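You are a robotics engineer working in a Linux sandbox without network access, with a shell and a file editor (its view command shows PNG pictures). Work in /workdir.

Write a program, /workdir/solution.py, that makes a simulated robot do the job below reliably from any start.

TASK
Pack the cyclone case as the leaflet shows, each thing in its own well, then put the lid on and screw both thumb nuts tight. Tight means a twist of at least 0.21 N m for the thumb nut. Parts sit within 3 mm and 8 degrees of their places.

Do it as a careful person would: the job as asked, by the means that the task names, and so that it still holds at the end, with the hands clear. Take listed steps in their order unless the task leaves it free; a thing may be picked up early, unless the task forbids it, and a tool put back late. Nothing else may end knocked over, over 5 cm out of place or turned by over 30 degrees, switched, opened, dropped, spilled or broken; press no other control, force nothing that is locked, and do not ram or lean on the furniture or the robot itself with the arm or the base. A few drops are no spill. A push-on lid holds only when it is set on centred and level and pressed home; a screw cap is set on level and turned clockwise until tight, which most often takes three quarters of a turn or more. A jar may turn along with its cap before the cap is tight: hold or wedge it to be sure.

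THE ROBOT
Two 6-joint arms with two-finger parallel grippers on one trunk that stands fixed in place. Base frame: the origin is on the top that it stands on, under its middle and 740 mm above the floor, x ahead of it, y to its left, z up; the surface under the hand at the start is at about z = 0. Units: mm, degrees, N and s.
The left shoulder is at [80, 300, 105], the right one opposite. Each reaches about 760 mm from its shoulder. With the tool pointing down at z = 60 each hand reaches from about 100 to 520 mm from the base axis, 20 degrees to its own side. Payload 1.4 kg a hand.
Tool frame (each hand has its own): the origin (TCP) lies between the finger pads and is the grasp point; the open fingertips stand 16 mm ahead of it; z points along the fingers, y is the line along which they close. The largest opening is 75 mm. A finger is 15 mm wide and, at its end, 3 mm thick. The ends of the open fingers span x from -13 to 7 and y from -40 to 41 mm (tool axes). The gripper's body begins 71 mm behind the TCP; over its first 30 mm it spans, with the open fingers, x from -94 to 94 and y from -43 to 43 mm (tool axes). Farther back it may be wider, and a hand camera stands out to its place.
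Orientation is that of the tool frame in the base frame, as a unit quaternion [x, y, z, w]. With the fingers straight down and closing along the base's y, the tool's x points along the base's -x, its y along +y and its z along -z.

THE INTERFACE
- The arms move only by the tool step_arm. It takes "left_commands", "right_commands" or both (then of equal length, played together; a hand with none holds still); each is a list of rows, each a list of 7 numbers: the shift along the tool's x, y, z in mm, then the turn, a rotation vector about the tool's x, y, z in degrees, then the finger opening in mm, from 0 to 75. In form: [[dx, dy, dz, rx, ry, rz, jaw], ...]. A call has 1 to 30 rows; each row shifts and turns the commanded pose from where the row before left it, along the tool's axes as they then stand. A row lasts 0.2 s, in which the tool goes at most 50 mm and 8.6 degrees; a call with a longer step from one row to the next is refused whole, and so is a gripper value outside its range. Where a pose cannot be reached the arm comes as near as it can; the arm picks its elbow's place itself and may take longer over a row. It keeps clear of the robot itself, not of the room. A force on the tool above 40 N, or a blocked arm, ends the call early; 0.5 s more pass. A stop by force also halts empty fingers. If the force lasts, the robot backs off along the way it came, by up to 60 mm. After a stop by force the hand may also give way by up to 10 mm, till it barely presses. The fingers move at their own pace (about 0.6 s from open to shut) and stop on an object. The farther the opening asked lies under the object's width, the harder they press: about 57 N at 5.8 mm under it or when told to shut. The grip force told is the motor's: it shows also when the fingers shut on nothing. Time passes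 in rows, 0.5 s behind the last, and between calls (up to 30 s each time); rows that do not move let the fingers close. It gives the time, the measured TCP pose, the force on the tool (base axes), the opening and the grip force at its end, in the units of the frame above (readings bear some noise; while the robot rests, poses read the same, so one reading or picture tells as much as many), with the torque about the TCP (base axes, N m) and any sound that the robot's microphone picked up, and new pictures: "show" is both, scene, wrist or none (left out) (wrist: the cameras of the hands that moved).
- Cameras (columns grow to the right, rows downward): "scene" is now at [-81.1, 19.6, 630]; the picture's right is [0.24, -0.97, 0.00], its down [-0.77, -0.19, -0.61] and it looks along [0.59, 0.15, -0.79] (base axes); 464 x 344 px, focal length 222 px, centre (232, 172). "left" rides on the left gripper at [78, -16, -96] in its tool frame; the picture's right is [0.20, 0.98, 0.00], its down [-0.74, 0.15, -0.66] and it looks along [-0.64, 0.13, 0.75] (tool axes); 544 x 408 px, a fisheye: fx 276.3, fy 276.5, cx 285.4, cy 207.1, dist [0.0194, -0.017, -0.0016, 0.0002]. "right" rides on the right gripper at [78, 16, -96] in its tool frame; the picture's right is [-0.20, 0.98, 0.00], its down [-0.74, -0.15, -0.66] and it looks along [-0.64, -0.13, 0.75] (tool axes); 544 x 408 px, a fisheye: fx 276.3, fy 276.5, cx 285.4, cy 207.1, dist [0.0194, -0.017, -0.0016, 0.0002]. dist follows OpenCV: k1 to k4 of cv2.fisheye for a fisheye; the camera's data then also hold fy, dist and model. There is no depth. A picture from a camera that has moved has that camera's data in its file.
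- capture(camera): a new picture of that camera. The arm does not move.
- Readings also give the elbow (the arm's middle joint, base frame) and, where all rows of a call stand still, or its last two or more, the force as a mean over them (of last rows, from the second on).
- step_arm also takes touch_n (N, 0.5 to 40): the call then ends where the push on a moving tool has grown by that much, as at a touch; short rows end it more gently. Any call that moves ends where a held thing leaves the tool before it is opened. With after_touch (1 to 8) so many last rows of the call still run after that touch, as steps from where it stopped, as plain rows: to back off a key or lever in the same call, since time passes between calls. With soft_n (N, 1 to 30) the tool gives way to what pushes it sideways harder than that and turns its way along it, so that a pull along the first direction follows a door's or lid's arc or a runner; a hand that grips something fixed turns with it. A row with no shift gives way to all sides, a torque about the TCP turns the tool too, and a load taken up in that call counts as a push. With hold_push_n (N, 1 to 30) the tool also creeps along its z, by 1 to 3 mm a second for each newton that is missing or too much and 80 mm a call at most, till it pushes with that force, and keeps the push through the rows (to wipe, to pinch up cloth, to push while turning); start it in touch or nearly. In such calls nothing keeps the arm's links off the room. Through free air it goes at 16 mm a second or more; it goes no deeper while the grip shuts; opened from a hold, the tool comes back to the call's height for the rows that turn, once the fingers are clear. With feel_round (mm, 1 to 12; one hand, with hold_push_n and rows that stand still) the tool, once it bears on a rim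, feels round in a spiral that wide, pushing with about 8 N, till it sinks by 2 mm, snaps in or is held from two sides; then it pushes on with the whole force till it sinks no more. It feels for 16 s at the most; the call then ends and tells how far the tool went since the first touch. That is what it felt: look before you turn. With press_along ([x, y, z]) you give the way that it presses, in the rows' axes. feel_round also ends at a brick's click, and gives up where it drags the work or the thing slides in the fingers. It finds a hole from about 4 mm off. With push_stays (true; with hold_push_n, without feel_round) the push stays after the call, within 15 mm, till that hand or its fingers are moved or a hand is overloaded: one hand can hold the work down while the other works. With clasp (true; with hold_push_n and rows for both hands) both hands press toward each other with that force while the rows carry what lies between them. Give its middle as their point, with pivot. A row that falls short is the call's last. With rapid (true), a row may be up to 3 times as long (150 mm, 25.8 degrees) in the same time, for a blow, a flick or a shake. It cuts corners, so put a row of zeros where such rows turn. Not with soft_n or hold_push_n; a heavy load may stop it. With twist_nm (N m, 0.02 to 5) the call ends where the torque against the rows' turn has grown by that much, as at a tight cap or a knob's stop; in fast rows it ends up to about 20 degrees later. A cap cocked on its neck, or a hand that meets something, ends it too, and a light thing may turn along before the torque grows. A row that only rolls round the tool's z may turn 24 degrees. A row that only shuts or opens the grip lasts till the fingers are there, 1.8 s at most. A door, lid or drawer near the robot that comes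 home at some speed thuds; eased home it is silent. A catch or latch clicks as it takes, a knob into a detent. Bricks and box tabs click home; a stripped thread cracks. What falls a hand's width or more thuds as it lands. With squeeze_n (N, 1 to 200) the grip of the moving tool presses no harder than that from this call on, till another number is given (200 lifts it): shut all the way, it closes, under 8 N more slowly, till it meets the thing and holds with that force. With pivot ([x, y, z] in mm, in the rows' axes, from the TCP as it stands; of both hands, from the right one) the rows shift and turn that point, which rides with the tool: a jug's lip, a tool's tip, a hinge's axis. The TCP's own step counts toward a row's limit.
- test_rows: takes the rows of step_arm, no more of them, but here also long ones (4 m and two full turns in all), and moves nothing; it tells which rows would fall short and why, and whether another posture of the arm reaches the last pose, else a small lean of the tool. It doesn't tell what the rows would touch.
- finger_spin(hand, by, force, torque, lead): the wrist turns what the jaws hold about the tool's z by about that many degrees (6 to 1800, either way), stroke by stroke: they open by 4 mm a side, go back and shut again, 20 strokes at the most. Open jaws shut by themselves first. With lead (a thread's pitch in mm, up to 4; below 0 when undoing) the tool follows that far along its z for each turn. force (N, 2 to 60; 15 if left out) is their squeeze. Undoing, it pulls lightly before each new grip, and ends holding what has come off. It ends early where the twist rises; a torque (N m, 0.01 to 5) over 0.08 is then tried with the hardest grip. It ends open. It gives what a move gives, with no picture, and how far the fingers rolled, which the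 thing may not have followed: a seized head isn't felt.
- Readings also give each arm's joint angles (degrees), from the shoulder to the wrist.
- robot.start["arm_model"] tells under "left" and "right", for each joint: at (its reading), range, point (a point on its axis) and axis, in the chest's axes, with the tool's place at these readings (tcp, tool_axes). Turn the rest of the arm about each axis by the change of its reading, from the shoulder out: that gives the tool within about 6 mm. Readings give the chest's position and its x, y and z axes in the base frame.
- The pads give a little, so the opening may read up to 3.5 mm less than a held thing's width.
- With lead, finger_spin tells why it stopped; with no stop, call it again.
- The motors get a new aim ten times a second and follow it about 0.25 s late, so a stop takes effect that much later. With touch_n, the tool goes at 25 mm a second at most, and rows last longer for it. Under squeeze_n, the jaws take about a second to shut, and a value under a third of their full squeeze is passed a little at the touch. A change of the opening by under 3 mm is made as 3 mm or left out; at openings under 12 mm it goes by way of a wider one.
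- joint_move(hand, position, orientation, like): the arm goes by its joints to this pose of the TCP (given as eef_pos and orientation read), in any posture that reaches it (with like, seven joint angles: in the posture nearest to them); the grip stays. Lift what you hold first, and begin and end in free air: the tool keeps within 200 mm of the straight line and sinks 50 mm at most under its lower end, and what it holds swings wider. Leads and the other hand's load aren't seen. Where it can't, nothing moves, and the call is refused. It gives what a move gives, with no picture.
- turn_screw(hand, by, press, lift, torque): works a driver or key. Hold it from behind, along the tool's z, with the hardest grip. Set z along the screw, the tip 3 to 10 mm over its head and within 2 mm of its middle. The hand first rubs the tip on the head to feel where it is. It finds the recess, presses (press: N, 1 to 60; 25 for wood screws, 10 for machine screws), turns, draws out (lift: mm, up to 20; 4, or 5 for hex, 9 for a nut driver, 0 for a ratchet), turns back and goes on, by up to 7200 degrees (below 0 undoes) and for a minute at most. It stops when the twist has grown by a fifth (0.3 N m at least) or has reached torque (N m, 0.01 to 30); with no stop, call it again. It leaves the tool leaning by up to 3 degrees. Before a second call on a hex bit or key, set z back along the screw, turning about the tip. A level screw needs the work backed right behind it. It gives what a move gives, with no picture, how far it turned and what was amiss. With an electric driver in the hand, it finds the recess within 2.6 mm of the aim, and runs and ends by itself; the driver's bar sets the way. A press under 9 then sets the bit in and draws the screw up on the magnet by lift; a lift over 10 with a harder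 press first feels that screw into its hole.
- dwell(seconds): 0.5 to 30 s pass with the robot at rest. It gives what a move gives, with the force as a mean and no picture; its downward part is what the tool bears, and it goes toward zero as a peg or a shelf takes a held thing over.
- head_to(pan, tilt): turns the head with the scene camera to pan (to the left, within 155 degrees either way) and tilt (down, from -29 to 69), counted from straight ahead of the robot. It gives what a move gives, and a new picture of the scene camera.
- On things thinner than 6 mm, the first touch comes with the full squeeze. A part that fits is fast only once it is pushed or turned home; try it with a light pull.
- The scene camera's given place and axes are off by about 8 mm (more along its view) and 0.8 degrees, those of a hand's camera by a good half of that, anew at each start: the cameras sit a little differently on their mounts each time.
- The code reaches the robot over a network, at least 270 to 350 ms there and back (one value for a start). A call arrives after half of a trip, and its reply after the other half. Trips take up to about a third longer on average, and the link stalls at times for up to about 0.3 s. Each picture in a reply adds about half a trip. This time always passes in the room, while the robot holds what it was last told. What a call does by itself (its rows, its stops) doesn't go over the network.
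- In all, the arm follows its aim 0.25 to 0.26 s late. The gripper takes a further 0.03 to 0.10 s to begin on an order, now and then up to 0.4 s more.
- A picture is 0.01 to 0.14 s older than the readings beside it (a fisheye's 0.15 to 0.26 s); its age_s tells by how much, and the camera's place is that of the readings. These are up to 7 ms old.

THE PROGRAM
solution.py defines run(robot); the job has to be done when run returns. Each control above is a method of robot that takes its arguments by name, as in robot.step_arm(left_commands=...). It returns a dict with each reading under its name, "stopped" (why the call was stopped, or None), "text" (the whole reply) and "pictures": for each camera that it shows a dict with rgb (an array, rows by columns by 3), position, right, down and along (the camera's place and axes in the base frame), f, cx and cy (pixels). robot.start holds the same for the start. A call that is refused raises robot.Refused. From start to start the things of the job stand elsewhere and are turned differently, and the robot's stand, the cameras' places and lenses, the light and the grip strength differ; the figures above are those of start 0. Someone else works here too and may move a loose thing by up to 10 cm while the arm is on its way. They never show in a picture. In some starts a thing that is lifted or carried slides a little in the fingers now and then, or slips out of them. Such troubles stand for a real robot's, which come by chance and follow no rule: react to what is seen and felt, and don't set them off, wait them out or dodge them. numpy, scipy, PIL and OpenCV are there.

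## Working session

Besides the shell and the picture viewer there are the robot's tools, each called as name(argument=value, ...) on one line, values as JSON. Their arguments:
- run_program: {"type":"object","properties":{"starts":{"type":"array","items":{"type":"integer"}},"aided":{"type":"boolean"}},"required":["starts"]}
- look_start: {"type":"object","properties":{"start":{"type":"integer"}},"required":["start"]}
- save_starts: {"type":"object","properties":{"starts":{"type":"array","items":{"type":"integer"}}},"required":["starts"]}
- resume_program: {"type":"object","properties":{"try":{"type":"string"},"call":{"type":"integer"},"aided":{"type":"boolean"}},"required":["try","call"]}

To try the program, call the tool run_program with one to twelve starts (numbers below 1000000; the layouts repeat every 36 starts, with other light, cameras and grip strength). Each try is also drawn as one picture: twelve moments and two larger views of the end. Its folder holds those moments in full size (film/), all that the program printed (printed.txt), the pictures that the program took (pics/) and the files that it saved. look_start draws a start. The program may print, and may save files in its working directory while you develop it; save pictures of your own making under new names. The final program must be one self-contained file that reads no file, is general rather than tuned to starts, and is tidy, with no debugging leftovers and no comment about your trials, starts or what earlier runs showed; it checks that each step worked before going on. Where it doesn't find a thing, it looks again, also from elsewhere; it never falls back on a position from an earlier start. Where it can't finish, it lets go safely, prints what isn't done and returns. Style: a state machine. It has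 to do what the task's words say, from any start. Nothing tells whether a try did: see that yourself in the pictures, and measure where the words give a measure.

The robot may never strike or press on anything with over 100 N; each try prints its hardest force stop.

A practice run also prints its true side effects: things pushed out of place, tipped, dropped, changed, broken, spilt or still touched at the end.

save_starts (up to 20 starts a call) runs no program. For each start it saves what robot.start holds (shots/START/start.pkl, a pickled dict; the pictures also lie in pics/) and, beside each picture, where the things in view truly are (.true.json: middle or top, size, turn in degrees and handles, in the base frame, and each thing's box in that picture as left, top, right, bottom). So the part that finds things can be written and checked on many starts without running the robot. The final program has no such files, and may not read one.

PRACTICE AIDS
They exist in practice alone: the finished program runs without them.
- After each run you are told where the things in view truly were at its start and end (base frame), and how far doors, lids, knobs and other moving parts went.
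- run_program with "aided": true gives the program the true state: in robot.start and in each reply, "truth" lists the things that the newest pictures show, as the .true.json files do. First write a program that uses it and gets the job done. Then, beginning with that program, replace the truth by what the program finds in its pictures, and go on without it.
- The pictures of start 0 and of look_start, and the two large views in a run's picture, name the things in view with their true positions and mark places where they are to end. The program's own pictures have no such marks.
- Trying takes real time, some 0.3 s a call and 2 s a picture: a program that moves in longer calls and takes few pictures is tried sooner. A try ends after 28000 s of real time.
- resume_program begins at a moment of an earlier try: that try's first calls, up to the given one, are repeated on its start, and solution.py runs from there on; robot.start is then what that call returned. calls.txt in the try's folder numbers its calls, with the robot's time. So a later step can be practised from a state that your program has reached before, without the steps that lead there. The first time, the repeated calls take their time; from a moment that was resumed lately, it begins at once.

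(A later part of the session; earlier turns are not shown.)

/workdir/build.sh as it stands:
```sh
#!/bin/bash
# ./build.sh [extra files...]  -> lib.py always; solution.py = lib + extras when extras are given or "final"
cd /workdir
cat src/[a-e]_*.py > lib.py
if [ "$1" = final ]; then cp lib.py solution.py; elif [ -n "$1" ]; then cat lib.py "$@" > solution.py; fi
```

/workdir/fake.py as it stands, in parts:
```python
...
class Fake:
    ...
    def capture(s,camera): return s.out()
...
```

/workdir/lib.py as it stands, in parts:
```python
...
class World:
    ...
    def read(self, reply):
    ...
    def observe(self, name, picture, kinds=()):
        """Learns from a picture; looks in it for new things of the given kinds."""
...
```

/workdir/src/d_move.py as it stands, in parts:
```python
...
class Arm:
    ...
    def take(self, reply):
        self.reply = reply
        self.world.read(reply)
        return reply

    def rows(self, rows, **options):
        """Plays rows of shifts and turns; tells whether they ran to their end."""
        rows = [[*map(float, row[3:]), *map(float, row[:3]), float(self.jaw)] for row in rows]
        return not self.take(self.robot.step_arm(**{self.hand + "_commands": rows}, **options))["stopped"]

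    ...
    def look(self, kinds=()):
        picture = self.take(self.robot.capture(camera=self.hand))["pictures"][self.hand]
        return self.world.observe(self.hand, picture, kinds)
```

run_program(starts=[0,2,4,5,6,7,8,10,11,12], aided=true)

```text
start 0: the program crashed; ended at 7 s after 3 calls; force stops 0; side effects: none; picture: runs/009_start0/film.png
truly, at the start (base frame, mm): cyclone case middle [403.0, 120.0, 51.0], turned -135.0 degrees; large battery middle [279.0, -81.0, 31.0], turned 135.0 degrees; large battery middle [196.0, -35.0, 31.0], turned -144.0 degrees; large battery middle [261.0, 18.0, 31.0], turned -132.0 degrees; large battery middle [345.0, -64.0, 31.0], turned -47.0 degrees; tablet tube middle [534.0, 227.0, 33.0], turned -45.0 degrees; antiseptic flask middle [503.0, 257.0, 33.0], turned -42.0 degrees; pocket radio middle [130.0, 64.0, 31.0], turned -65.0 degrees; pocket torch middle [202.0, 81.0, 15.0], turned -45.0 degrees; flat sardine tin middle [618.0, 190.0, 30.0], turned 102.0 degrees; flat sardine tin middle [265.0, -39.0, 30.0], turned -135.0 degrees; storm candle middle [690.0, 303.0, 29.0], turned 100.0 degrees; storm candle middle [458.0, 328.0, 29.0], turned -147.0 degrees; storm candle middle [403.0, 305.0, 29.0], turned -47.0 degrees; storm matchbox middle [265.0, -127.0, 27.0], turned -45.0 degrees; bandage roll middle [416.0, -59.0, 27.0], turned 132.0 degrees
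truly, at the end (base frame, mm): cyclone case middle [403.0, 120.0, 51.0], turned -135.0 degrees; large battery middle [279.0, -81.0, 31.0], turned 135.0 degrees; large battery middle [196.0, -35.0, 31.0], turned -144.0 degrees; large battery middle [261.0, 18.0, 31.0], turned -132.0 degrees; large battery middle [345.0, -64.0, 31.0], turned -47.0 degrees; tablet tube middle [534.0, 227.0, 33.0], turned -45.0 degrees; antiseptic flask middle [503.0, 257.0, 33.0], turned -42.0 degrees; pocket radio middle [130.0, 64.0, 31.0], turned -65.0 degrees; pocket torch middle [202.0, 81.0, 15.0], turned -45.0 degrees; flat sardine tin middle [618.0, 190.0, 30.0], turned 102.0 degrees; flat sardine tin middle [265.0, -39.0, 30.0], turned -135.0 degrees; storm candle middle [690.0, 303.0, 29.0], turned 100.0 degrees; storm candle middle [458.0, 328.0, 29.0], turned -147.0 degrees; storm candle middle [403.0, 305.0, 29.0], turned -47.0 degrees; storm matchbox middle [265.0, -127.0, 27.0], turned -45.0 degrees; bandage roll middle [416.0, -59.0, 27.0], turned 132.0 degrees
Traceback (most recent call last):
  File "solution.py", line 1120, in run
    if len(Q) and go(a,Q[0]): a.take(rb.capture(camera=h))
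                              ~~~~~~^^^^^^^^^^^^^^^^^^^^^^
  File "solution.py", line 1025, in take
    self.world.read(reply)
    ~~~~~~~~~~~~~~~^^^^^^^
  File "solution.py", line 659, in read
    angles = inverse(hand, tool_of(reply, hand))
                           ~~~~~~~^^^^^^^^^^^^^
  File "solution.py", line 109, in tool_of
    T = shift(*reply[hand + "_eef_pos"])
               ~~~~~^^^^^^^^^^^^^^^^^^^
KeyError: 'left_eef_pos'

start 2: the program crashed; ended at 8 s after 3 calls; force stops 0; side effects: none; picture: runs/009_start2/film.png
truly, at the start (base frame, mm): cyclone case middle [368.0, 85.0, 51.0], turned -135.0 degrees; large battery middle [230.0, -293.0, 31.0], turned 99.0 degrees; large battery middle [457.0, -19.0, 31.0], turned -28.0 degrees; large battery middle [186.0, 119.0, 31.0], turned 160.0 degrees; large battery middle [144.0, -164.0, 31.0], turned -14.0 degrees; tablet tube middle [339.0, 264.0, 33.0], turned -139.0 degrees; antiseptic flask middle [688.0, 221.0, 33.0], turned -5.0 degrees; pocket radio middle [114.0, 14.0, 31.0], turned -50.0 degrees; pocket torch middle [155.0, 50.0, 15.0], turned -45.0 degrees; flat sardine tin middle [583.0, 183.0, 30.0], turned -136.0 degrees; flat sardine tin middle [230.0, -74.0, 30.0], turned -135.0 degrees; storm candle middle [528.0, 215.0, 29.0], turned -93.0 degrees; storm candle middle [465.0, 282.0, 29.0], turned -24.0 degrees; storm candle middle [403.0, 336.0, 29.0], turned 147.0 degrees; storm matchbox middle [171.0, -45.0, 27.0], turned -127.0 degrees; bandage roll middle [287.0, -89.0, 27.0], turned 44.0 degrees
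truly, at the end (base frame, mm): cyclone case middle [368.0, 85.0, 51.0], turned -135.0 degrees; large battery middle [230.0, -293.0, 31.0], turned 99.0 degrees; large battery middle [457.0, -19.0, 31.0], turned -28.0 degrees; large battery middle [186.0, 119.0, 31.0], turned 160.0 degrees; large battery middle [144.0, -164.0, 31.0], turned -14.0 degrees; tablet tube middle [339.0, 264.0, 33.0], turned -139.0 degrees; antiseptic flask middle [688.0, 221.0, 33.0], turned -5.0 degrees; pocket radio middle [114.0, 14.0, 31.0], turned -50.0 degrees; pocket torch middle [155.0, 50.0, 15.0], turned -45.0 degrees; flat sardine tin middle [583.0, 183.0, 30.0], turned -136.0 degrees; flat sardine tin middle [230.0, -74.0, 30.0], turned -135.0 degrees; storm candle middle [528.0, 215.0, 29.0], turned -93.0 degrees; storm candle middle [465.0, 282.0, 29.0], turned -24.0 degrees; storm candle middle [403.0, 336.0, 29.0], turned 147.0 degrees; storm matchbox middle [171.0, -45.0, 27.0], turned -127.0 degrees; bandage roll middle [287.0, -89.0, 27.0], turned 44.0 degrees
Traceback (most recent call last):
  File "solution.py", line 1120, in run
    if len(Q) and go(a,Q[0]): a.take(rb.capture(camera=h))
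                              ~~~~~~^^^^^^^^^^^^^^^^^^^^^^
  File "solution.py", line 1025, in take
    self.world.read(reply)
    ~~~~~~~~~~~~~~~^^^^^^^
  File "solution.py", line 659, in read
    angles = inverse(hand, tool_of(reply, hand))
                           ~~~~~~~^^^^^^^^^^^^^
  File "solution.py", line 109, in tool_of
    T = shift(*reply[hand + "_eef_pos"])
               ~~~~~^^^^^^^^^^^^^^^^^^^
KeyError: 'left_eef_pos'

start 4: the program crashed; ended at 9 s after 3 calls; force stops 0; side effects: none; picture: runs/009_start4/film.png
truly, at the start (base frame, mm): cyclone case middle [350.0, 220.0, 51.0], turned -90.0 degrees; large battery middle [405.0, -10.0, 31.0], turned -180.0 degrees; large battery middle [372.0, -199.0, 31.0], turned 11.0 degrees; large battery middle [316.0, 46.0, 31.0], turned -87.0 degrees; large battery middle [290.0, -70.0, 31.0], turned 35.0 degrees; tablet tube middle [480.0, 456.0, 33.0], turned -16.0 degrees; antiseptic flask middle [415.0, 425.0, 33.0], turned 158.0 degrees; pocket radio middle [204.0, 10.0, 31.0], turned 13.0 degrees; pocket torch middle [197.0, 133.0, 15.0], turned 94.0 degrees; flat sardine tin middle [539.0, 528.0, 30.0], turned 74.0 degrees; flat sardine tin middle [365.0, 10.0, 30.0], turned -90.0 degrees; storm candle middle [201.0, 292.0, 29.0], turned -119.0 degrees; storm candle middle [286.0, 407.0, 29.0], turned -93.0 degrees; storm candle middle [197.0, 347.0, 29.0], turned -4.0 degrees; storm matchbox middle [314.0, -6.0, 27.0], turned 163.0 degrees; bandage roll middle [425.0, 50.0, 27.0], turned 90.0 degrees
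truly, at the end (base frame, mm): cyclone case middle [350.0, 220.0, 51.0], turned -90.0 degrees; large battery middle [405.0, -10.0, 31.0], turned -180.0 degrees; large battery middle [372.0, -199.0, 31.0], turned 11.0 degrees; large battery middle [316.0, 46.0, 31.0], turned -87.0 degrees; large battery middle [290.0, -70.0, 31.0], turned 35.0 degrees; tablet tube middle [480.0, 456.0, 33.0], turned -16.0 degrees; antiseptic flask middle [415.0, 425.0, 33.0], turned 158.0 degrees; pocket radio middle [204.0, 10.0, 31.0], turned 13.0 degrees; pocket torch middle [197.0, 133.0, 15.0], turned 94.0 degrees; flat sardine tin middle [539.0, 528.0, 30.0], turned 74.0 degrees; flat sardine tin middle [365.0, 10.0, 30.0], turned -90.0 degrees; storm candle middle [201.0, 292.0, 29.0], turned -119.0 degrees; storm candle middle [286.0, 407.0, 29.0], turned -93.0 degrees; storm candle middle [197.0, 347.0, 29.0], turned -4.0 degrees; storm matchbox middle [314.0, -6.0, 27.0], turned 163.0 degrees; bandage roll middle [425.0, 50.0, 27.0], turned 90.0 degrees
Traceback (most recent call last):
  File "solution.py", line 1120, in run
    if len(Q) and go(a,Q[0]): a.take(rb.capture(camera=h))
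                              ~~~~~~^^^^^^^^^^^^^^^^^^^^^^
  File "solution.py", line 1025, in take
    self.world.read(reply)
    ~~~~~~~~~~~~~~~^^^^^^^
  File "solution.py", line 659, in read
    angles = inverse(hand, tool_of(reply, hand))
                           ~~~~~~~^^^^^^^^^^^^^
  File "solution.py", line 109, in tool_of
    T = shift(*reply[hand + "_eef_pos"])
               ~~~~~^^^^^^^^^^^^^^^^^^^
KeyError: 'left_eef_pos'

start 5: the program crashed; ended at 9 s after 3 calls; force stops 0; side effects: none; picture: runs/009_start5/film.png
truly, at the start (base frame, mm): cyclone case middle [332.0, 49.0, 51.0], turned -135.0 degrees; large battery middle [179.0, -324.0, 31.0], turned 123.0 degrees; large battery middle [98.0, -55.0, 31.0], turned -129.0 degrees; large battery middle [56.0, -118.0, 31.0], turned -128.0 degrees; large battery middle [109.0, -175.0, 31.0], turned -71.0 degrees; tablet tube middle [450.0, 180.0, 33.0], turned -75.0 degrees; antiseptic flask middle [555.0, 90.0, 33.0], turned 105.0 degrees; pocket radio middle [187.0, 106.0, 31.0], turned 43.0 degrees; pocket torch middle [111.0, 12.0, 15.0], turned -49.0 degrees; flat sardine tin middle [534.0, 145.0, 30.0], turned -135.0 degrees; flat sardine tin middle [188.0, -124.0, 30.0], turned -136.0 degrees; storm candle middle [287.0, 229.0, 29.0], turned 1.0 degrees; storm candle middle [371.0, 259.0, 29.0], turned 16.0 degrees; storm candle middle [627.0, 165.0, 29.0], turned -33.0 degrees; storm matchbox middle [144.0, -104.0, 27.0], turned -119.0 degrees; bandage roll middle [153.0, -222.0, 27.0], turned -101.0 degrees
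truly, at the end (base frame, mm): cyclone case middle [332.0, 49.0, 51.0], turned -135.0 degrees; large battery middle [179.0, -324.0, 31.0], turned 123.0 degrees; large battery middle [98.0, -55.0, 31.0], turned -129.0 degrees; large battery middle [56.0, -118.0, 31.0], turned -128.0 degrees; large battery middle [109.0, -175.0, 31.0], turned -71.0 degrees; tablet tube middle [450.0, 180.0, 33.0], turned -75.0 degrees; antiseptic flask middle [555.0, 90.0, 33.0], turned 105.0 degrees; pocket radio middle [187.0, 106.0, 31.0], turned 43.0 degrees; pocket torch middle [111.0, 12.0, 15.0], turned -49.0 degrees; flat sardine tin middle [534.0, 145.0, 30.0], turned -135.0 degrees; flat sardine tin middle [188.0, -124.0, 30.0], turned -136.0 degrees; storm candle middle [287.0, 229.0, 29.0], turned 1.0 degrees; storm candle middle [371.0, 259.0, 29.0], turned 16.0 degrees; storm candle middle [627.0, 165.0, 29.0], turned -33.0 degrees; storm matchbox middle [144.0, -104.0, 27.0], turned -119.0 degrees; bandage roll middle [153.0, -222.0, 27.0], turned -101.0 degrees
Traceback (most recent call last):
  File "solution.py", line 1120, in run
    if len(Q) and go(a,Q[0]): a.take(rb.capture(camera=h))
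                              ~~~~~~^^^^^^^^^^^^^^^^^^^^^^
  File "solution.py", line 1025, in take
    self.world.read(reply)
    ~~~~~~~~~~~~~~~^^^^^^^
  File "solution.py", line 659, in read
    angles = inverse(hand, tool_of(reply, hand))
                           ~~~~~~~^^^^^^^^^^^^^
  File "solution.py", line 109, in tool_of
    T = shift(*reply[hand + "_eef_pos"])
               ~~~~~^^^^^^^^^^^^^^^^^^^
KeyError: 'left_eef_pos'

start 6: the program crashed; ended at 7 s after 3 calls; force stops 0; side effects: none; picture: runs/009_start6/film.png
truly, at the start (base frame, mm): cyclone case middle [403.0, 120.0, 51.0], turned -135.0 degrees; large battery middle [145.0, -11.0, 31.0], turned 167.0 degrees; large battery middle [223.0, 153.0, 31.0], turned -103.0 degrees; large battery middle [443.0, -40.0, 31.0], turned -141.0 degrees; large battery middle [160.0, -143.0, 31.0], turned -135.0 degrees; tablet tube middle [735.0, 188.0, 33.0], turned 124.0 degrees; antiseptic flask middle [753.0, 248.0, 33.0], turned -52.0 degrees; pocket radio middle [143.0, 74.0, 31.0], turned -40.0 degrees; pocket torch middle [202.0, 81.0, 15.0], turned -45.0 degrees; flat sardine tin middle [604.0, 236.0, 30.0], turned -130.0 degrees; flat sardine tin middle [229.0, -64.0, 30.0], turned -116.0 degrees; storm candle middle [591.0, 112.0, 29.0], turned 35.0 degrees; storm candle middle [351.0, 284.0, 29.0], turned -66.0 degrees; storm candle middle [425.0, 342.0, 29.0], turned -128.0 degrees; storm matchbox middle [518.0, 35.0, 27.0], turned 16.0 degrees; bandage roll middle [336.0, -62.0, 27.0], turned 44.0 degrees
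truly, at the end (base frame, mm): cyclone case middle [403.0, 120.0, 51.0], turned -135.0 degrees; large battery middle [145.0, -11.0, 31.0], turned 167.0 degrees; large battery middle [223.0, 153.0, 31.0], turned -103.0 degrees; large battery middle [443.0, -40.0, 31.0], turned -141.0 degrees; large battery middle [160.0, -143.0, 31.0], turned -135.0 degrees; tablet tube middle [735.0, 188.0, 33.0], turned 124.0 degrees; antiseptic flask middle [753.0, 248.0, 33.0], turned -52.0 degrees; pocket radio middle [143.0, 74.0, 31.0], turned -40.0 degrees; pocket torch middle [202.0, 81.0, 15.0], turned -45.0 degrees; flat sardine tin middle [604.0, 236.0, 30.0], turned -130.0 degrees; flat sardine tin middle [229.0, -64.0, 30.0], turned -116.0 degrees; storm candle middle [591.0, 112.0, 29.0], turned 35.0 degrees; storm candle middle [351.0, 284.0, 29.0], turned -66.0 degrees; storm candle middle [425.0, 342.0, 29.0], turned -128.0 degrees; storm matchbox middle [518.0, 35.0, 27.0], turned 16.0 degrees; bandage roll middle [336.0, -62.0, 27.0], turned 44.0 degrees
Traceback (most recent call last):
  File "solution.py", line 1120, in run
    if len(Q) and go(a,Q[0]): a.take(rb.capture(camera=h))
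                              ~~~~~~^^^^^^^^^^^^^^^^^^^^^^
  File "solution.py", line 1025, in take
    self.world.read(reply)
    ~~~~~~~~~~~~~~~^^^^^^^
  File "solution.py", line 659, in read
    angles = inverse(hand, tool_of(reply, hand))
                           ~~~~~~~^^^^^^^^^^^^^
  File "solution.py", line 109, in tool_of
    T = shift(*reply[hand + "_eef_pos"])
               ~~~~~^^^^^^^^^^^^^^^^^^^
KeyError: 'left_eef_pos'

start 7: the program crashed; ended at 8 s after 3 calls; force stops 0; side effects: none; picture: runs/009_start7/film.png
truly, at the start (base frame, mm): cyclone case middle [403.0, 120.0, 51.0], turned -135.0 degrees; large battery middle [221.0, 142.0, 31.0], turned 93.0 degrees; large battery middle [223.0, 4.0, 31.0], turned -135.0 degrees; large battery middle [265.0, 18.0, 31.0], turned -135.0 degrees; large battery middle [225.0, -210.0, 31.0], turned 166.0 degrees; tablet tube middle [648.0, 222.0, 33.0], turned -165.0 degrees; antiseptic flask middle [506.0, 244.0, 33.0], turned -45.0 degrees; pocket radio middle [126.0, 60.0, 31.0], turned -42.0 degrees; pocket torch middle [202.0, 81.0, 15.0], turned -45.0 degrees; flat sardine tin middle [728.0, 259.0, 30.0], turned 79.0 degrees; flat sardine tin middle [251.0, -91.0, 30.0], turned -148.0 degrees; storm candle middle [477.0, 272.0, 29.0], turned -135.0 degrees; storm candle middle [614.0, 159.0, 29.0], turned 115.0 degrees; storm candle middle [356.0, 295.0, 29.0], turned 18.0 degrees; storm matchbox middle [210.0, -48.0, 27.0], turned -147.0 degrees; bandage roll middle [336.0, -53.0, 27.0], turned 45.0 degrees
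truly, at the end (base frame, mm): cyclone case middle [403.0, 120.0, 51.0], turned -135.0 degrees; large battery middle [221.0, 142.0, 31.0], turned 93.0 degrees; large battery middle [223.0, 4.0, 31.0], turned -135.0 degrees; large battery middle [265.0, 18.0, 31.0], turned -135.0 degrees; large battery middle [225.0, -210.0, 31.0], turned 166.0 degrees; tablet tube middle [648.0, 222.0, 33.0], turned -165.0 degrees; antiseptic flask middle [506.0, 244.0, 33.0], turned -45.0 degrees; pocket radio middle [126.0, 60.0, 31.0], turned -42.0 degrees; pocket torch middle [202.0, 81.0, 15.0], turned -45.0 degrees; flat sardine tin middle [728.0, 259.0, 30.0], turned 79.0 degrees; flat sardine tin middle [251.0, -91.0, 30.0], turned -148.0 degrees; storm candle middle [477.0, 272.0, 29.0], turned -135.0 degrees; storm candle middle [614.0, 159.0, 29.0], turned 115.0 degrees; storm candle middle [356.0, 295.0, 29.0], turned 18.0 degrees; storm matchbox middle [210.0, -48.0, 27.0], turned -147.0 degrees; bandage roll middle [336.0, -53.0, 27.0], turned 45.0 degrees
Traceback (most recent call last):
  File "solution.py", line 1120, in run
    if len(Q) and go(a,Q[0]): a.take(rb.capture(camera=h))
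                              ~~~~~~^^^^^^^^^^^^^^^^^^^^^^
  File "solution.py", line 1025, in take
    self.world.read(reply)
    ~~~~~~~~~~~~~~~^^^^^^^
  File "solution.py", line 659, in read
    angles = inverse(hand, tool_of(reply, hand))
                           ~~~~~~~^^^^^^^^^^^^^
  File "solution.py", line 109, in tool_of
    T = shift(*reply[hand + "_eef_pos"])
               ~~~~~^^^^^^^^^^^^^^^^^^^
KeyError: 'left_eef_pos'

start 8: the program crashed; ended at 7 s after 3 calls; force stops 0; side effects: none; picture: runs/009_start8/film.png
truly, at the start (base frame, mm): cyclone case middle [403.0, 120.0, 51.0], turned -135.0 degrees; large battery middle [363.0, -86.0, 31.0], turned -47.0 degrees; large battery middle [203.0, -23.0, 31.0], turned -143.0 degrees; large battery middle [265.0, 18.0, 31.0], turned -135.0 degrees; large battery middle [181.0, -158.0, 31.0], turned -152.0 degrees; tablet tube middle [616.0, 154.0, 33.0], turned 3.0 degrees; antiseptic flask middle [579.0, 267.0, 33.0], turned -97.0 degrees; pocket radio middle [128.0, 57.0, 31.0], turned -72.0 degrees; pocket torch middle [231.0, 169.0, 15.0], turned 19.0 degrees; flat sardine tin middle [605.0, 216.0, 30.0], turned -135.0 degrees; flat sardine tin middle [265.0, -39.0, 30.0], turned -135.0 degrees; storm candle middle [726.0, 276.0, 29.0], turned 157.0 degrees; storm candle middle [353.0, 295.0, 29.0], turned 88.0 degrees; storm candle middle [516.0, 295.0, 29.0], turned 71.0 degrees; storm matchbox middle [233.0, -251.0, 27.0], turned -72.0 degrees; bandage roll middle [415.0, -60.0, 27.0], turned 27.0 degrees
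truly, at the end (base frame, mm): cyclone case middle [403.0, 120.0, 51.0], turned -135.0 degrees; large battery middle [363.0, -86.0, 31.0], turned -47.0 degrees; large battery middle [203.0, -23.0, 31.0], turned -143.0 degrees; large battery middle [265.0, 18.0, 31.0], turned -135.0 degrees; large battery middle [181.0, -158.0, 31.0], turned -152.0 degrees; tablet tube middle [616.0, 154.0, 33.0], turned 3.0 degrees; antiseptic flask middle [579.0, 267.0, 33.0], turned -97.0 degrees; pocket radio middle [128.0, 57.0, 31.0], turned -72.0 degrees; pocket torch middle [231.0, 169.0, 15.0], turned 19.0 degrees; flat sardine tin middle [605.0, 216.0, 30.0], turned -135.0 degrees; flat sardine tin middle [265.0, -39.0, 30.0], turned -135.0 degrees; storm candle middle [726.0, 276.0, 29.0], turned 157.0 degrees; storm candle middle [353.0, 295.0, 29.0], turned 88.0 degrees; storm candle middle [516.0, 295.0, 29.0], turned 71.0 degrees; storm matchbox middle [233.0, -251.0, 27.0], turned -72.0 degrees; bandage roll middle [415.0, -60.0, 27.0], turned 27.0 degrees
Traceback (most recent call last):
  File "solution.py", line 1120, in run
    if len(Q) and go(a,Q[0]): a.take(rb.capture(camera=h))
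                              ~~~~~~^^^^^^^^^^^^^^^^^^^^^^
  File "solution.py", line 1025, in take
    self.world.read(reply)
    ~~~~~~~~~~~~~~~^^^^^^^
  File "solution.py", line 659, in read
    angles = inverse(hand, tool_of(reply, hand))
                           ~~~~~~~^^^^^^^^^^^^^
  File "solution.py", line 109, in tool_of
    T = shift(*reply[hand + "_eef_pos"])
               ~~~~~^^^^^^^^^^^^^^^^^^^
KeyError: 'left_eef_pos'

start 10: the program crashed; ended at 7 s after 3 calls; force stops 0; side effects: none; picture: runs/009_start10/film.png
truly, at the start (base frame, mm): cyclone case middle [403.0, 120.0, 51.0], turned -135.0 degrees; large battery middle [265.0, -136.0, 31.0], turned -128.0 degrees; large battery middle [184.0, -26.0, 31.0], turned -130.0 degrees; large battery middle [265.0, 18.0, 31.0], turned -135.0 degrees; large battery middle [382.0, -88.0, 31.0], turned 43.0 degrees; tablet tube middle [237.0, 178.0, 33.0], turned -32.0 degrees; antiseptic flask middle [708.0, 226.0, 33.0], turned 43.0 degrees; pocket radio middle [173.0, 53.0, 31.0], turned -45.0 degrees; pocket torch middle [202.0, 81.0, 15.0], turned -45.0 degrees; flat sardine tin middle [610.0, 245.0, 30.0], turned 120.0 degrees; flat sardine tin middle [265.0, -39.0, 30.0], turned -135.0 degrees; storm candle middle [507.0, 33.0, 29.0], turned -60.0 degrees; storm candle middle [678.0, 350.0, 29.0], turned -137.0 degrees; storm candle middle [349.0, 290.0, 29.0], turned -141.0 degrees; storm matchbox middle [244.0, -18.0, 27.0], turned -135.0 degrees; bandage roll middle [318.0, -77.0, 27.0], turned 52.0 degrees
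truly, at the end (base frame, mm): cyclone case middle [403.0, 120.0, 51.0], turned -135.0 degrees; large battery middle [265.0, -136.0, 31.0], turned -128.0 degrees; large battery middle [184.0, -26.0, 31.0], turned -130.0 degrees; large battery middle [265.0, 18.0, 31.0], turned -135.0 degrees; large battery middle [382.0, -88.0, 31.0], turned 43.0 degrees; tablet tube middle [237.0, 178.0, 33.0], turned -32.0 degrees; antiseptic flask middle [708.0, 226.0, 33.0], turned 43.0 degrees; pocket radio middle [173.0, 53.0, 31.0], turned -45.0 degrees; pocket torch middle [202.0, 81.0, 15.0], turned -45.0 degrees; flat sardine tin middle [610.0, 245.0, 30.0], turned 120.0 degrees; flat sardine tin middle [265.0, -39.0, 30.0], turned -135.0 degrees; storm candle middle [507.0, 33.0, 29.0], turned -60.0 degrees; storm candle middle [678.0, 350.0, 29.0], turned -137.0 degrees; storm candle middle [349.0, 290.0, 29.0], turned -141.0 degrees; storm matchbox middle [244.0, -18.0, 27.0], turned -135.0 degrees; bandage roll middle [318.0, -77.0, 27.0], turned 52.0 degrees
Traceback (most recent call last):
  File "solution.py", line 1120, in run
    if len(Q) and go(a,Q[0]): a.take(rb.capture(camera=h))
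                              ~~~~~~^^^^^^^^^^^^^^^^^^^^^^
  File "solution.py", line 1025, in take
    self.world.read(reply)
    ~~~~~~~~~~~~~~~^^^^^^^
  File "solution.py", line 659, in read
    angles = inverse(hand, tool_of(reply, hand))
                           ~~~~~~~^^^^^^^^^^^^^
  File "solution.py", line 109, in tool_of
    T = shift(*reply[hand + "_eef_pos"])
               ~~~~~^^^^^^^^^^^^^^^^^^^
KeyError: 'left_eef_pos'

start 11: the program crashed; ended at 7 s after 3 calls; force stops 0; side effects: none; picture: runs/009_start11/film.png
truly, at the start (base frame, mm): cyclone case middle [350.0, 20.0, 51.0], turned -90.0 degrees; large battery middle [286.0, -318.0, 31.0], turned 29.0 degrees; large battery middle [305.0, -190.0, 31.0], turned -90.0 degrees; large battery middle [438.0, -294.0, 31.0], turned 98.0 degrees; large battery middle [433.0, -361.0, 31.0], turned -152.0 degrees; tablet tube middle [491.0, 235.0, 33.0], turned -111.0 degrees; antiseptic flask middle [490.0, 122.0, 33.0], turned -170.0 degrees; pocket radio middle [217.0, -216.0, 31.0], turned -12.0 degrees; pocket torch middle [196.0, -97.0, 15.0], turned 116.0 degrees; flat sardine tin middle [494.0, 31.0, 30.0], turned 90.0 degrees; flat sardine tin middle [373.0, -210.0, 30.0], turned -90.0 degrees; storm candle middle [523.0, 285.0, 29.0], turned 11.0 degrees; storm candle middle [208.0, 87.0, 29.0], turned 107.0 degrees; storm candle middle [242.0, 227.0, 29.0], turned -167.0 degrees; storm matchbox middle [335.0, -190.0, 27.0], turned -90.0 degrees; bandage roll middle [425.0, -150.0, 27.0], turned 90.0 degrees
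truly, at the end (base frame, mm): cyclone case middle [350.0, 20.0, 51.0], turned -90.0 degrees; large battery middle [286.0, -318.0, 31.0], turned 29.0 degrees; large battery middle [305.0, -190.0, 31.0], turned -90.0 degrees; large battery middle [438.0, -294.0, 31.0], turned 98.0 degrees; large battery middle [433.0, -361.0, 31.0], turned -152.0 degrees; tablet tube middle [491.0, 235.0, 33.0], turned -111.0 degrees; antiseptic flask middle [490.0, 122.0, 33.0], turned -170.0 degrees; pocket radio middle [217.0, -216.0, 31.0], turned -12.0 degrees; pocket torch middle [196.0, -97.0, 15.0], turned 116.0 degrees; flat sardine tin middle [494.0, 31.0, 30.0], turned 90.0 degrees; flat sardine tin middle [373.0, -210.0, 30.0], turned -90.0 degrees; storm candle middle [208.0, 87.0, 29.0], turned 107.0 degrees; storm candle middle [242.0, 227.0, 29.0], turned -167.0 degrees; storm matchbox middle [335.0, -190.0, 27.0], turned -90.0 degrees; bandage roll middle [425.0, -150.0, 27.0], turned 90.0 degrees; orange lid middle [312.0, 397.0, 44.0], turned -8.0 degrees
Traceback (most recent call last):
  File "solution.py", line 1120, in run
    if len(Q) and go(a,Q[0]): a.take(rb.capture(camera=h))
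                              ~~~~~~^^^^^^^^^^^^^^^^^^^^^^
  File "solution.py", line 1025, in take
    self.world.read(reply)
    ~~~~~~~~~~~~~~~^^^^^^^
  File "solution.py", line 659, in read
    angles = inverse(hand, tool_of(reply, hand))
                           ~~~~~~~^^^^^^^^^^^^^
  File "solution.py", line 109, in tool_of
    T = shift(*reply[hand + "_eef_pos"])
               ~~~~~^^^^^^^^^^^^^^^^^^^
KeyError: 'left_eef_pos'

start 12: the program crashed; ended at 7 s after 3 calls; force stops 0; side effects: none; picture: runs/009_start12/film.png
truly, at the start (base frame, mm): cyclone case middle [403.0, 120.0, 51.0], turned -135.0 degrees; large battery middle [106.0, -49.0, 31.0], turned 140.0 degrees; large battery middle [227.0, 167.0, 31.0], turned -171.0 degrees; large battery middle [319.0, -80.0, 31.0], turned 41.0 degrees; large battery middle [404.0, -71.0, 31.0], turned 127.0 degrees; tablet tube middle [391.0, 307.0, 33.0], turned -48.0 degrees; antiseptic flask middle [618.0, 163.0, 33.0], turned 49.0 degrees; pocket radio middle [147.0, 62.0, 31.0], turned -37.0 degrees; pocket torch middle [202.0, 81.0, 15.0], turned -45.0 degrees; flat sardine tin middle [672.0, 223.0, 30.0], turned 126.0 degrees; flat sardine tin middle [241.0, -44.0, 30.0], turned -155.0 degrees; storm candle middle [755.0, 230.0, 29.0], turned -30.0 degrees; storm candle middle [351.0, 277.0, 29.0], turned 126.0 degrees; storm candle middle [469.0, 324.0, 29.0], turned -30.0 degrees; storm matchbox middle [355.0, -126.0, 27.0], turned -123.0 degrees; bandage roll middle [153.0, -113.0, 27.0], turned -97.0 degrees
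truly, at the end (base frame, mm): cyclone case middle [403.0, 120.0, 51.0], turned -135.0 degrees; large battery middle [106.0, -49.0, 31.0], turned 140.0 degrees; large battery middle [227.0, 167.0, 31.0], turned -171.0 degrees; large battery middle [319.0, -80.0, 31.0], turned 41.0 degrees; large battery middle [404.0, -71.0, 31.0], turned 127.0 degrees; tablet tube middle [391.0, 307.0, 33.0], turned -48.0 degrees; antiseptic flask middle [618.0, 163.0, 33.0], turned 49.0 degrees; pocket radio middle [147.0, 62.0, 31.0], turned -37.0 degrees; pocket torch middle [202.0, 81.0, 15.0], turned -45.0 degrees; flat sardine tin middle [672.0, 223.0, 30.0], turned 126.0 degrees; flat sardine tin middle [241.0, -44.0, 30.0], turned -155.0 degrees; storm candle middle [755.0, 230.0, 29.0], turned -30.0 degrees; storm candle middle [351.0, 277.0, 29.0], turned 126.0 degrees; storm candle middle [469.0, 324.0, 29.0], turned -30.0 degrees; storm matchbox middle [355.0, -126.0, 27.0], turned -123.0 degrees; bandage roll middle [153.0, -113.0, 27.0], turned -97.0 degrees
Traceback (most recent call last):
  File "solution.py", line 1120, in run
    if len(Q) and go(a,Q[0]): a.take(rb.capture(camera=h))
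                              ~~~~~~^^^^^^^^^^^^^^^^^^^^^^
  File "solution.py", line 1025, in take
    self.world.read(reply)
    ~~~~~~~~~~~~~~~^^^^^^^
  File "solution.py", line 659, in read
    angles = inverse(hand, tool_of(reply, hand))
                           ~~~~~~~^^^^^^^^^^^^^
  File "solution.py", line 109, in tool_of
    T = shift(*reply[hand + "_eef_pos"])
               ~~~~~^^^^^^^^^^^^^^^^^^^
KeyError: 'left_eef_pos'
```

```bash
cd /workdir; rm -rf runs/009_*; python - <<'E'
s=open('/workdir/src/d_move.py').read()
s=s.replace('''        picture = self.take(self.robot.capture(camera=self.hand))["pictures"][self.hand]
        return self.world.observe(self.hand, picture, kinds)''','''        self.rows(np.zeros((1, 6)), show="wrist")
        return self.world.observe(self.hand, self.reply["pictures"][self.hand], kinds)''')
open('/workdir/src/d_move.py','w').write(s)
E
sed -i "s/a.take(rb.capture(camera=h))/a.rows(np.zeros((1,6)),show='wrist')/" x1.py; ./build.sh spy.py x1.py; python fake.py 0
```

```text
0 sim 82.90000000000045 cpu 0.683516263961792
```

run_program(starts=[0], aided=true)

```text
start 0: the program ran to its end; ended at 85 s after 36 calls; force stops 0; side effects: none; picture: runs/010_start0/film.png
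truly, at the start (base frame, mm): cyclone case middle [403.0, 120.0, 51.0], turned -135.0 degrees; large battery middle [279.0, -81.0, 31.0], turned 135.0 degrees; large battery middle [196.0, -35.0, 31.0], turned -144.0 degrees; large battery middle [261.0, 18.0, 31.0], turned -132.0 degrees; large battery middle [345.0, -64.0, 31.0], turned -47.0 degrees; tablet tube middle [534.0, 227.0, 33.0], turned -45.0 degrees; antiseptic flask middle [503.0, 257.0, 33.0], turned -42.0 degrees; pocket radio middle [130.0, 64.0, 31.0], turned -65.0 degrees; pocket torch middle [202.0, 81.0, 15.0], turned -45.0 degrees; flat sardine tin middle [618.0, 190.0, 30.0], turned 102.0 degrees; flat sardine tin middle [265.0, -39.0, 30.0], turned -135.0 degrees; storm candle middle [690.0, 303.0, 29.0], turned 100.0 degrees; storm candle middle [458.0, 328.0, 29.0], turned -147.0 degrees; storm candle middle [403.0, 305.0, 29.0], turned -47.0 degrees; storm matchbox middle [265.0, -127.0, 27.0], turned -45.0 degrees; bandage roll middle [416.0, -59.0, 27.0], turned 132.0 degrees
truly, at the end (base frame, mm): cyclone case middle [403.0, 120.0, 51.0], turned -135.0 degrees; large battery middle [279.0, -81.0, 31.0], turned 135.0 degrees; large battery middle [196.0, -35.0, 31.0], turned -144.0 degrees; large battery middle [261.0, 18.0, 31.0], turned -132.0 degrees; large battery middle [345.0, -64.0, 31.0], turned -47.0 degrees; tablet tube middle [534.0, 227.0, 33.0], turned -45.0 degrees; antiseptic flask middle [503.0, 257.0, 33.0], turned -42.0 degrees; pocket radio middle [130.0, 64.0, 31.0], turned -65.0 degrees; pocket torch middle [202.0, 81.0, 15.0], turned -45.0 degrees; flat sardine tin middle [618.0, 190.0, 30.0], turned 102.0 degrees; flat sardine tin middle [265.0, -39.0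, 30.0], turned -135.0 degrees; storm candle middle [690.0, 303.0, 29.0], turned 100.0 degrees; storm candle middle [458.0, 328.0, 29.0], turned -147.0 degrees; storm candle middle [403.0, 305.0, 29.0], turned -47.0 degrees; storm matchbox middle [265.0, -127.0, 27.0], turned -45.0 degrees; bandage roll middle [416.0, -59.0, 27.0], turned 132.0 degrees
```

```bash
cd /workdir; cat runs/010_start0/log.txt | cut -c1-170; ls runs/010_start0/pics | grep png | tr '\n' ' '; head -5 runs/010_start0/calls.txt | cut -c1-200
```

```text
right err [ 0.77 -0.41 -0.06  0.52 -1.    1.8 ] way [-1. -1.  1. -1. -1.  1.] droop [-0.77  0.41  0.06 -0.52  1.   -1.8 ] True None 19
aim [431.28 148.28  20.  ] 330 150 [[  0.94  13.77 -13.75  82.9  -29.9  -77.42]]
left err [0.27 0.46 0.67 0.45 0.12 0.47] way [ 1. -1.  1.  1. -1. -1.] droop [-0.27 -0.46 -0.67 -0.45 -0.12 -0.47] True None 12
aim [622.2  226.07  20.  ] 330 138 [[  8.4   29.53 -29.74  66.17 -28.98 -92.04]]
left err [-0.14 -0.25 -0.92 -0.99 -0.03 -0.45] way [ 1.  1. -1. -1.  1. -1.] droop [-0.12 -0.22  0.24  0.54 -0.09 -0.01] True None 9
aim [544.42 402.84  20.  ] 330 148 [[ 29.41  31.19 -38.1   83.55 -27.84 -90.39]]
left err [ 0.11  0.07  1.32 -0.05 -0.17  0.13] way [ 1.  1. -1.  1.  1.  1.] droop [-0.23 -0.29 -1.08  0.59  0.08 -0.14] True None 9
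aim [339.36 268.49  20.  ] 330 89 [[   9.85  -15.07    9.6    81.78  -15.39 -109.35]]
left err [-0.07 -1.13  0.57 -0.55 -0.15  0.05] way [-1. -1.  1. -1.  1. -1.] droop [-0.16  0.84 -1.64  1.14  0.23 -0.19] True None 12
aim [202.   81.   14.5] 175 19 [[-31.18 -10.89  42.31  53.4  -18.53 -89.99]]
left err [ 0.05  1.33 -1.06  0.83  0.31 -0.38] way [-1.  1.  1. -1. -1.  1.] droop [-0.21 -0.49 -0.59  0.31 -0.08  0.19] True None 14
aim [600.99 445.27  43.5 ] 225 108 [[  28.45   33.73  -21.06   54.29  -23.91 -113.3 ]]
left err [-0.1  -1.54  1.46 -0.19  0.01  0.1 ] way [ 1.  1.  1.  1. -1. -1.] droop [-0.11  1.05 -2.05  0.5  -0.09  0.09] True None 31
aim [265. -39.  30.] 225 112 [[-35.47  19.53   0.69  68.35 -30.62 -95.98]]
left err [-0.29  0.39 -0.79  0.26  0.11 -0.31] way [-1. -1.  1.  1. -1.  1.] droop [ 0.19  0.66 -1.26  0.23 -0.2   0.4 ] True None 31
aim [416. -59.  27.] 175 35 [[ -27.75   35.46   -9.3    52.69  -30.97 -110.63]]
left err [ 0.28  0.53 -0.13 -0.77 -0.01  0.37] way [ 1.  1.  1. -1. -1. -1.] droop [-0.09  0.13 -1.13  1.   -0.18  0.03] True None 11
left err [-0.76 -0.24 -0.22  0.29  0.16 -0.52] way [ 1. -1.  1.  1.  1.  1.] droop [ 0.67  0.37 -0.91  0.71 -0.34  0.54] True None 38
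aim [360.57  77.57  20.  ] 330 110 [[ 31.87  25.79 -28.39  79.21  30.14  92.29]]
right err [-0.51  0.29  1.26 -1.45  0.83 -1.59] way [ 1.  1.  1. -1.  1.  1.] droop [-0.26  0.11 -1.2   0.93  0.17 -0.21] True None 35
aim [ 247.44 -120.42   20.  ] 330 44 [[ 23.29 -22.25  15.25  82.59  17.72 102.39]]
right err [-0.24 -0.82 -1.18  1.31  0.14 -0.21] way [-1. -1.  1.  1. -1.  1.] droop [-0.02  0.93 -0.02 -0.38  0.03  0.  ] True None 11
aim [162.58  49.29  20.  ] 330 94 [[ 44.65  -6.98  12.02  69.94  31.94 107.61]]
right err [ 0.2   1.4  -0.33 -0.92 -0.21  0.21] way [ 1.  1. -1. -1.  1.  1.] droop [-0.22 -0.47  0.31  0.54  0.24 -0.21] True None 8
aim [459.57 -21.42  20.  ] 330 105 [[ 20.76  23.44 -27.72  76.83  22.41 100.61]]
right err [-0.54  1.06 -1.46  1.31  0.28 -0.36] way [-1.  1. -1.  1. -1. -1.] droop [ 0.32 -1.52  1.77 -0.77 -0.04  0.15] True None 13
aim [416. -59.  27.] 175 2 [[ 44.94  30.6  -13.2   70.43  -9.56 -96.21]]
right err [ 0.37 -1.26  1.83 -0.65 -0.04  0.28] way [ 1.  1.  1. -1. -1. -1.] droop [-0.06 -0.26 -0.06 -0.12  0.   -0.13] True None 32
aim [ 265. -127.   27.] 175 26 [[ 6.42 -2.02 37.53 54.82 30.65 62.8 ]]
right err [ 0.09 -0.08 -0.27  0.28 -0.11  0.33] way [-1.  1.  1. -1.  1.  1.] droop [-0.15 -0.18  0.22 -0.39  0.12 -0.46] True None 35
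aim [265. -39.  30.] 225 115 [[21.42  0.52 25.19 59.18 33.86 80.29]]
right err [-0.08 -0.1   0.65 -0.56 -0.17 -0.68] way [ 1.  1. -1.  1.  1.  1.] droop [-0.07 -0.08 -0.43  0.16  0.29  0.22] True None 6
right err [-0.13 -0.72 -0.05 -0.1   0.28  0.38] way [-1. -1. -1.  1. -1. -1.] droop [ 0.06  0.64 -0.38  0.27  0.01 -0.17] True None 28
000_left.png 000_right.png 000_scene.png 004_left.png 006_left.png 009_left.png 011_left.png 014_left.png 017_left.png 020_left.png 022_left.png 026_right.png 029_right.png 032_right.png 034_right.png 038_right.png 042_right.png 044_right.png 047_scene.png 1 3.1 s step_arm
2 6.6 s step_arm
3 7.7 s step_arm
4 9.7 s step_arm
5 10.7 s step_arm
```

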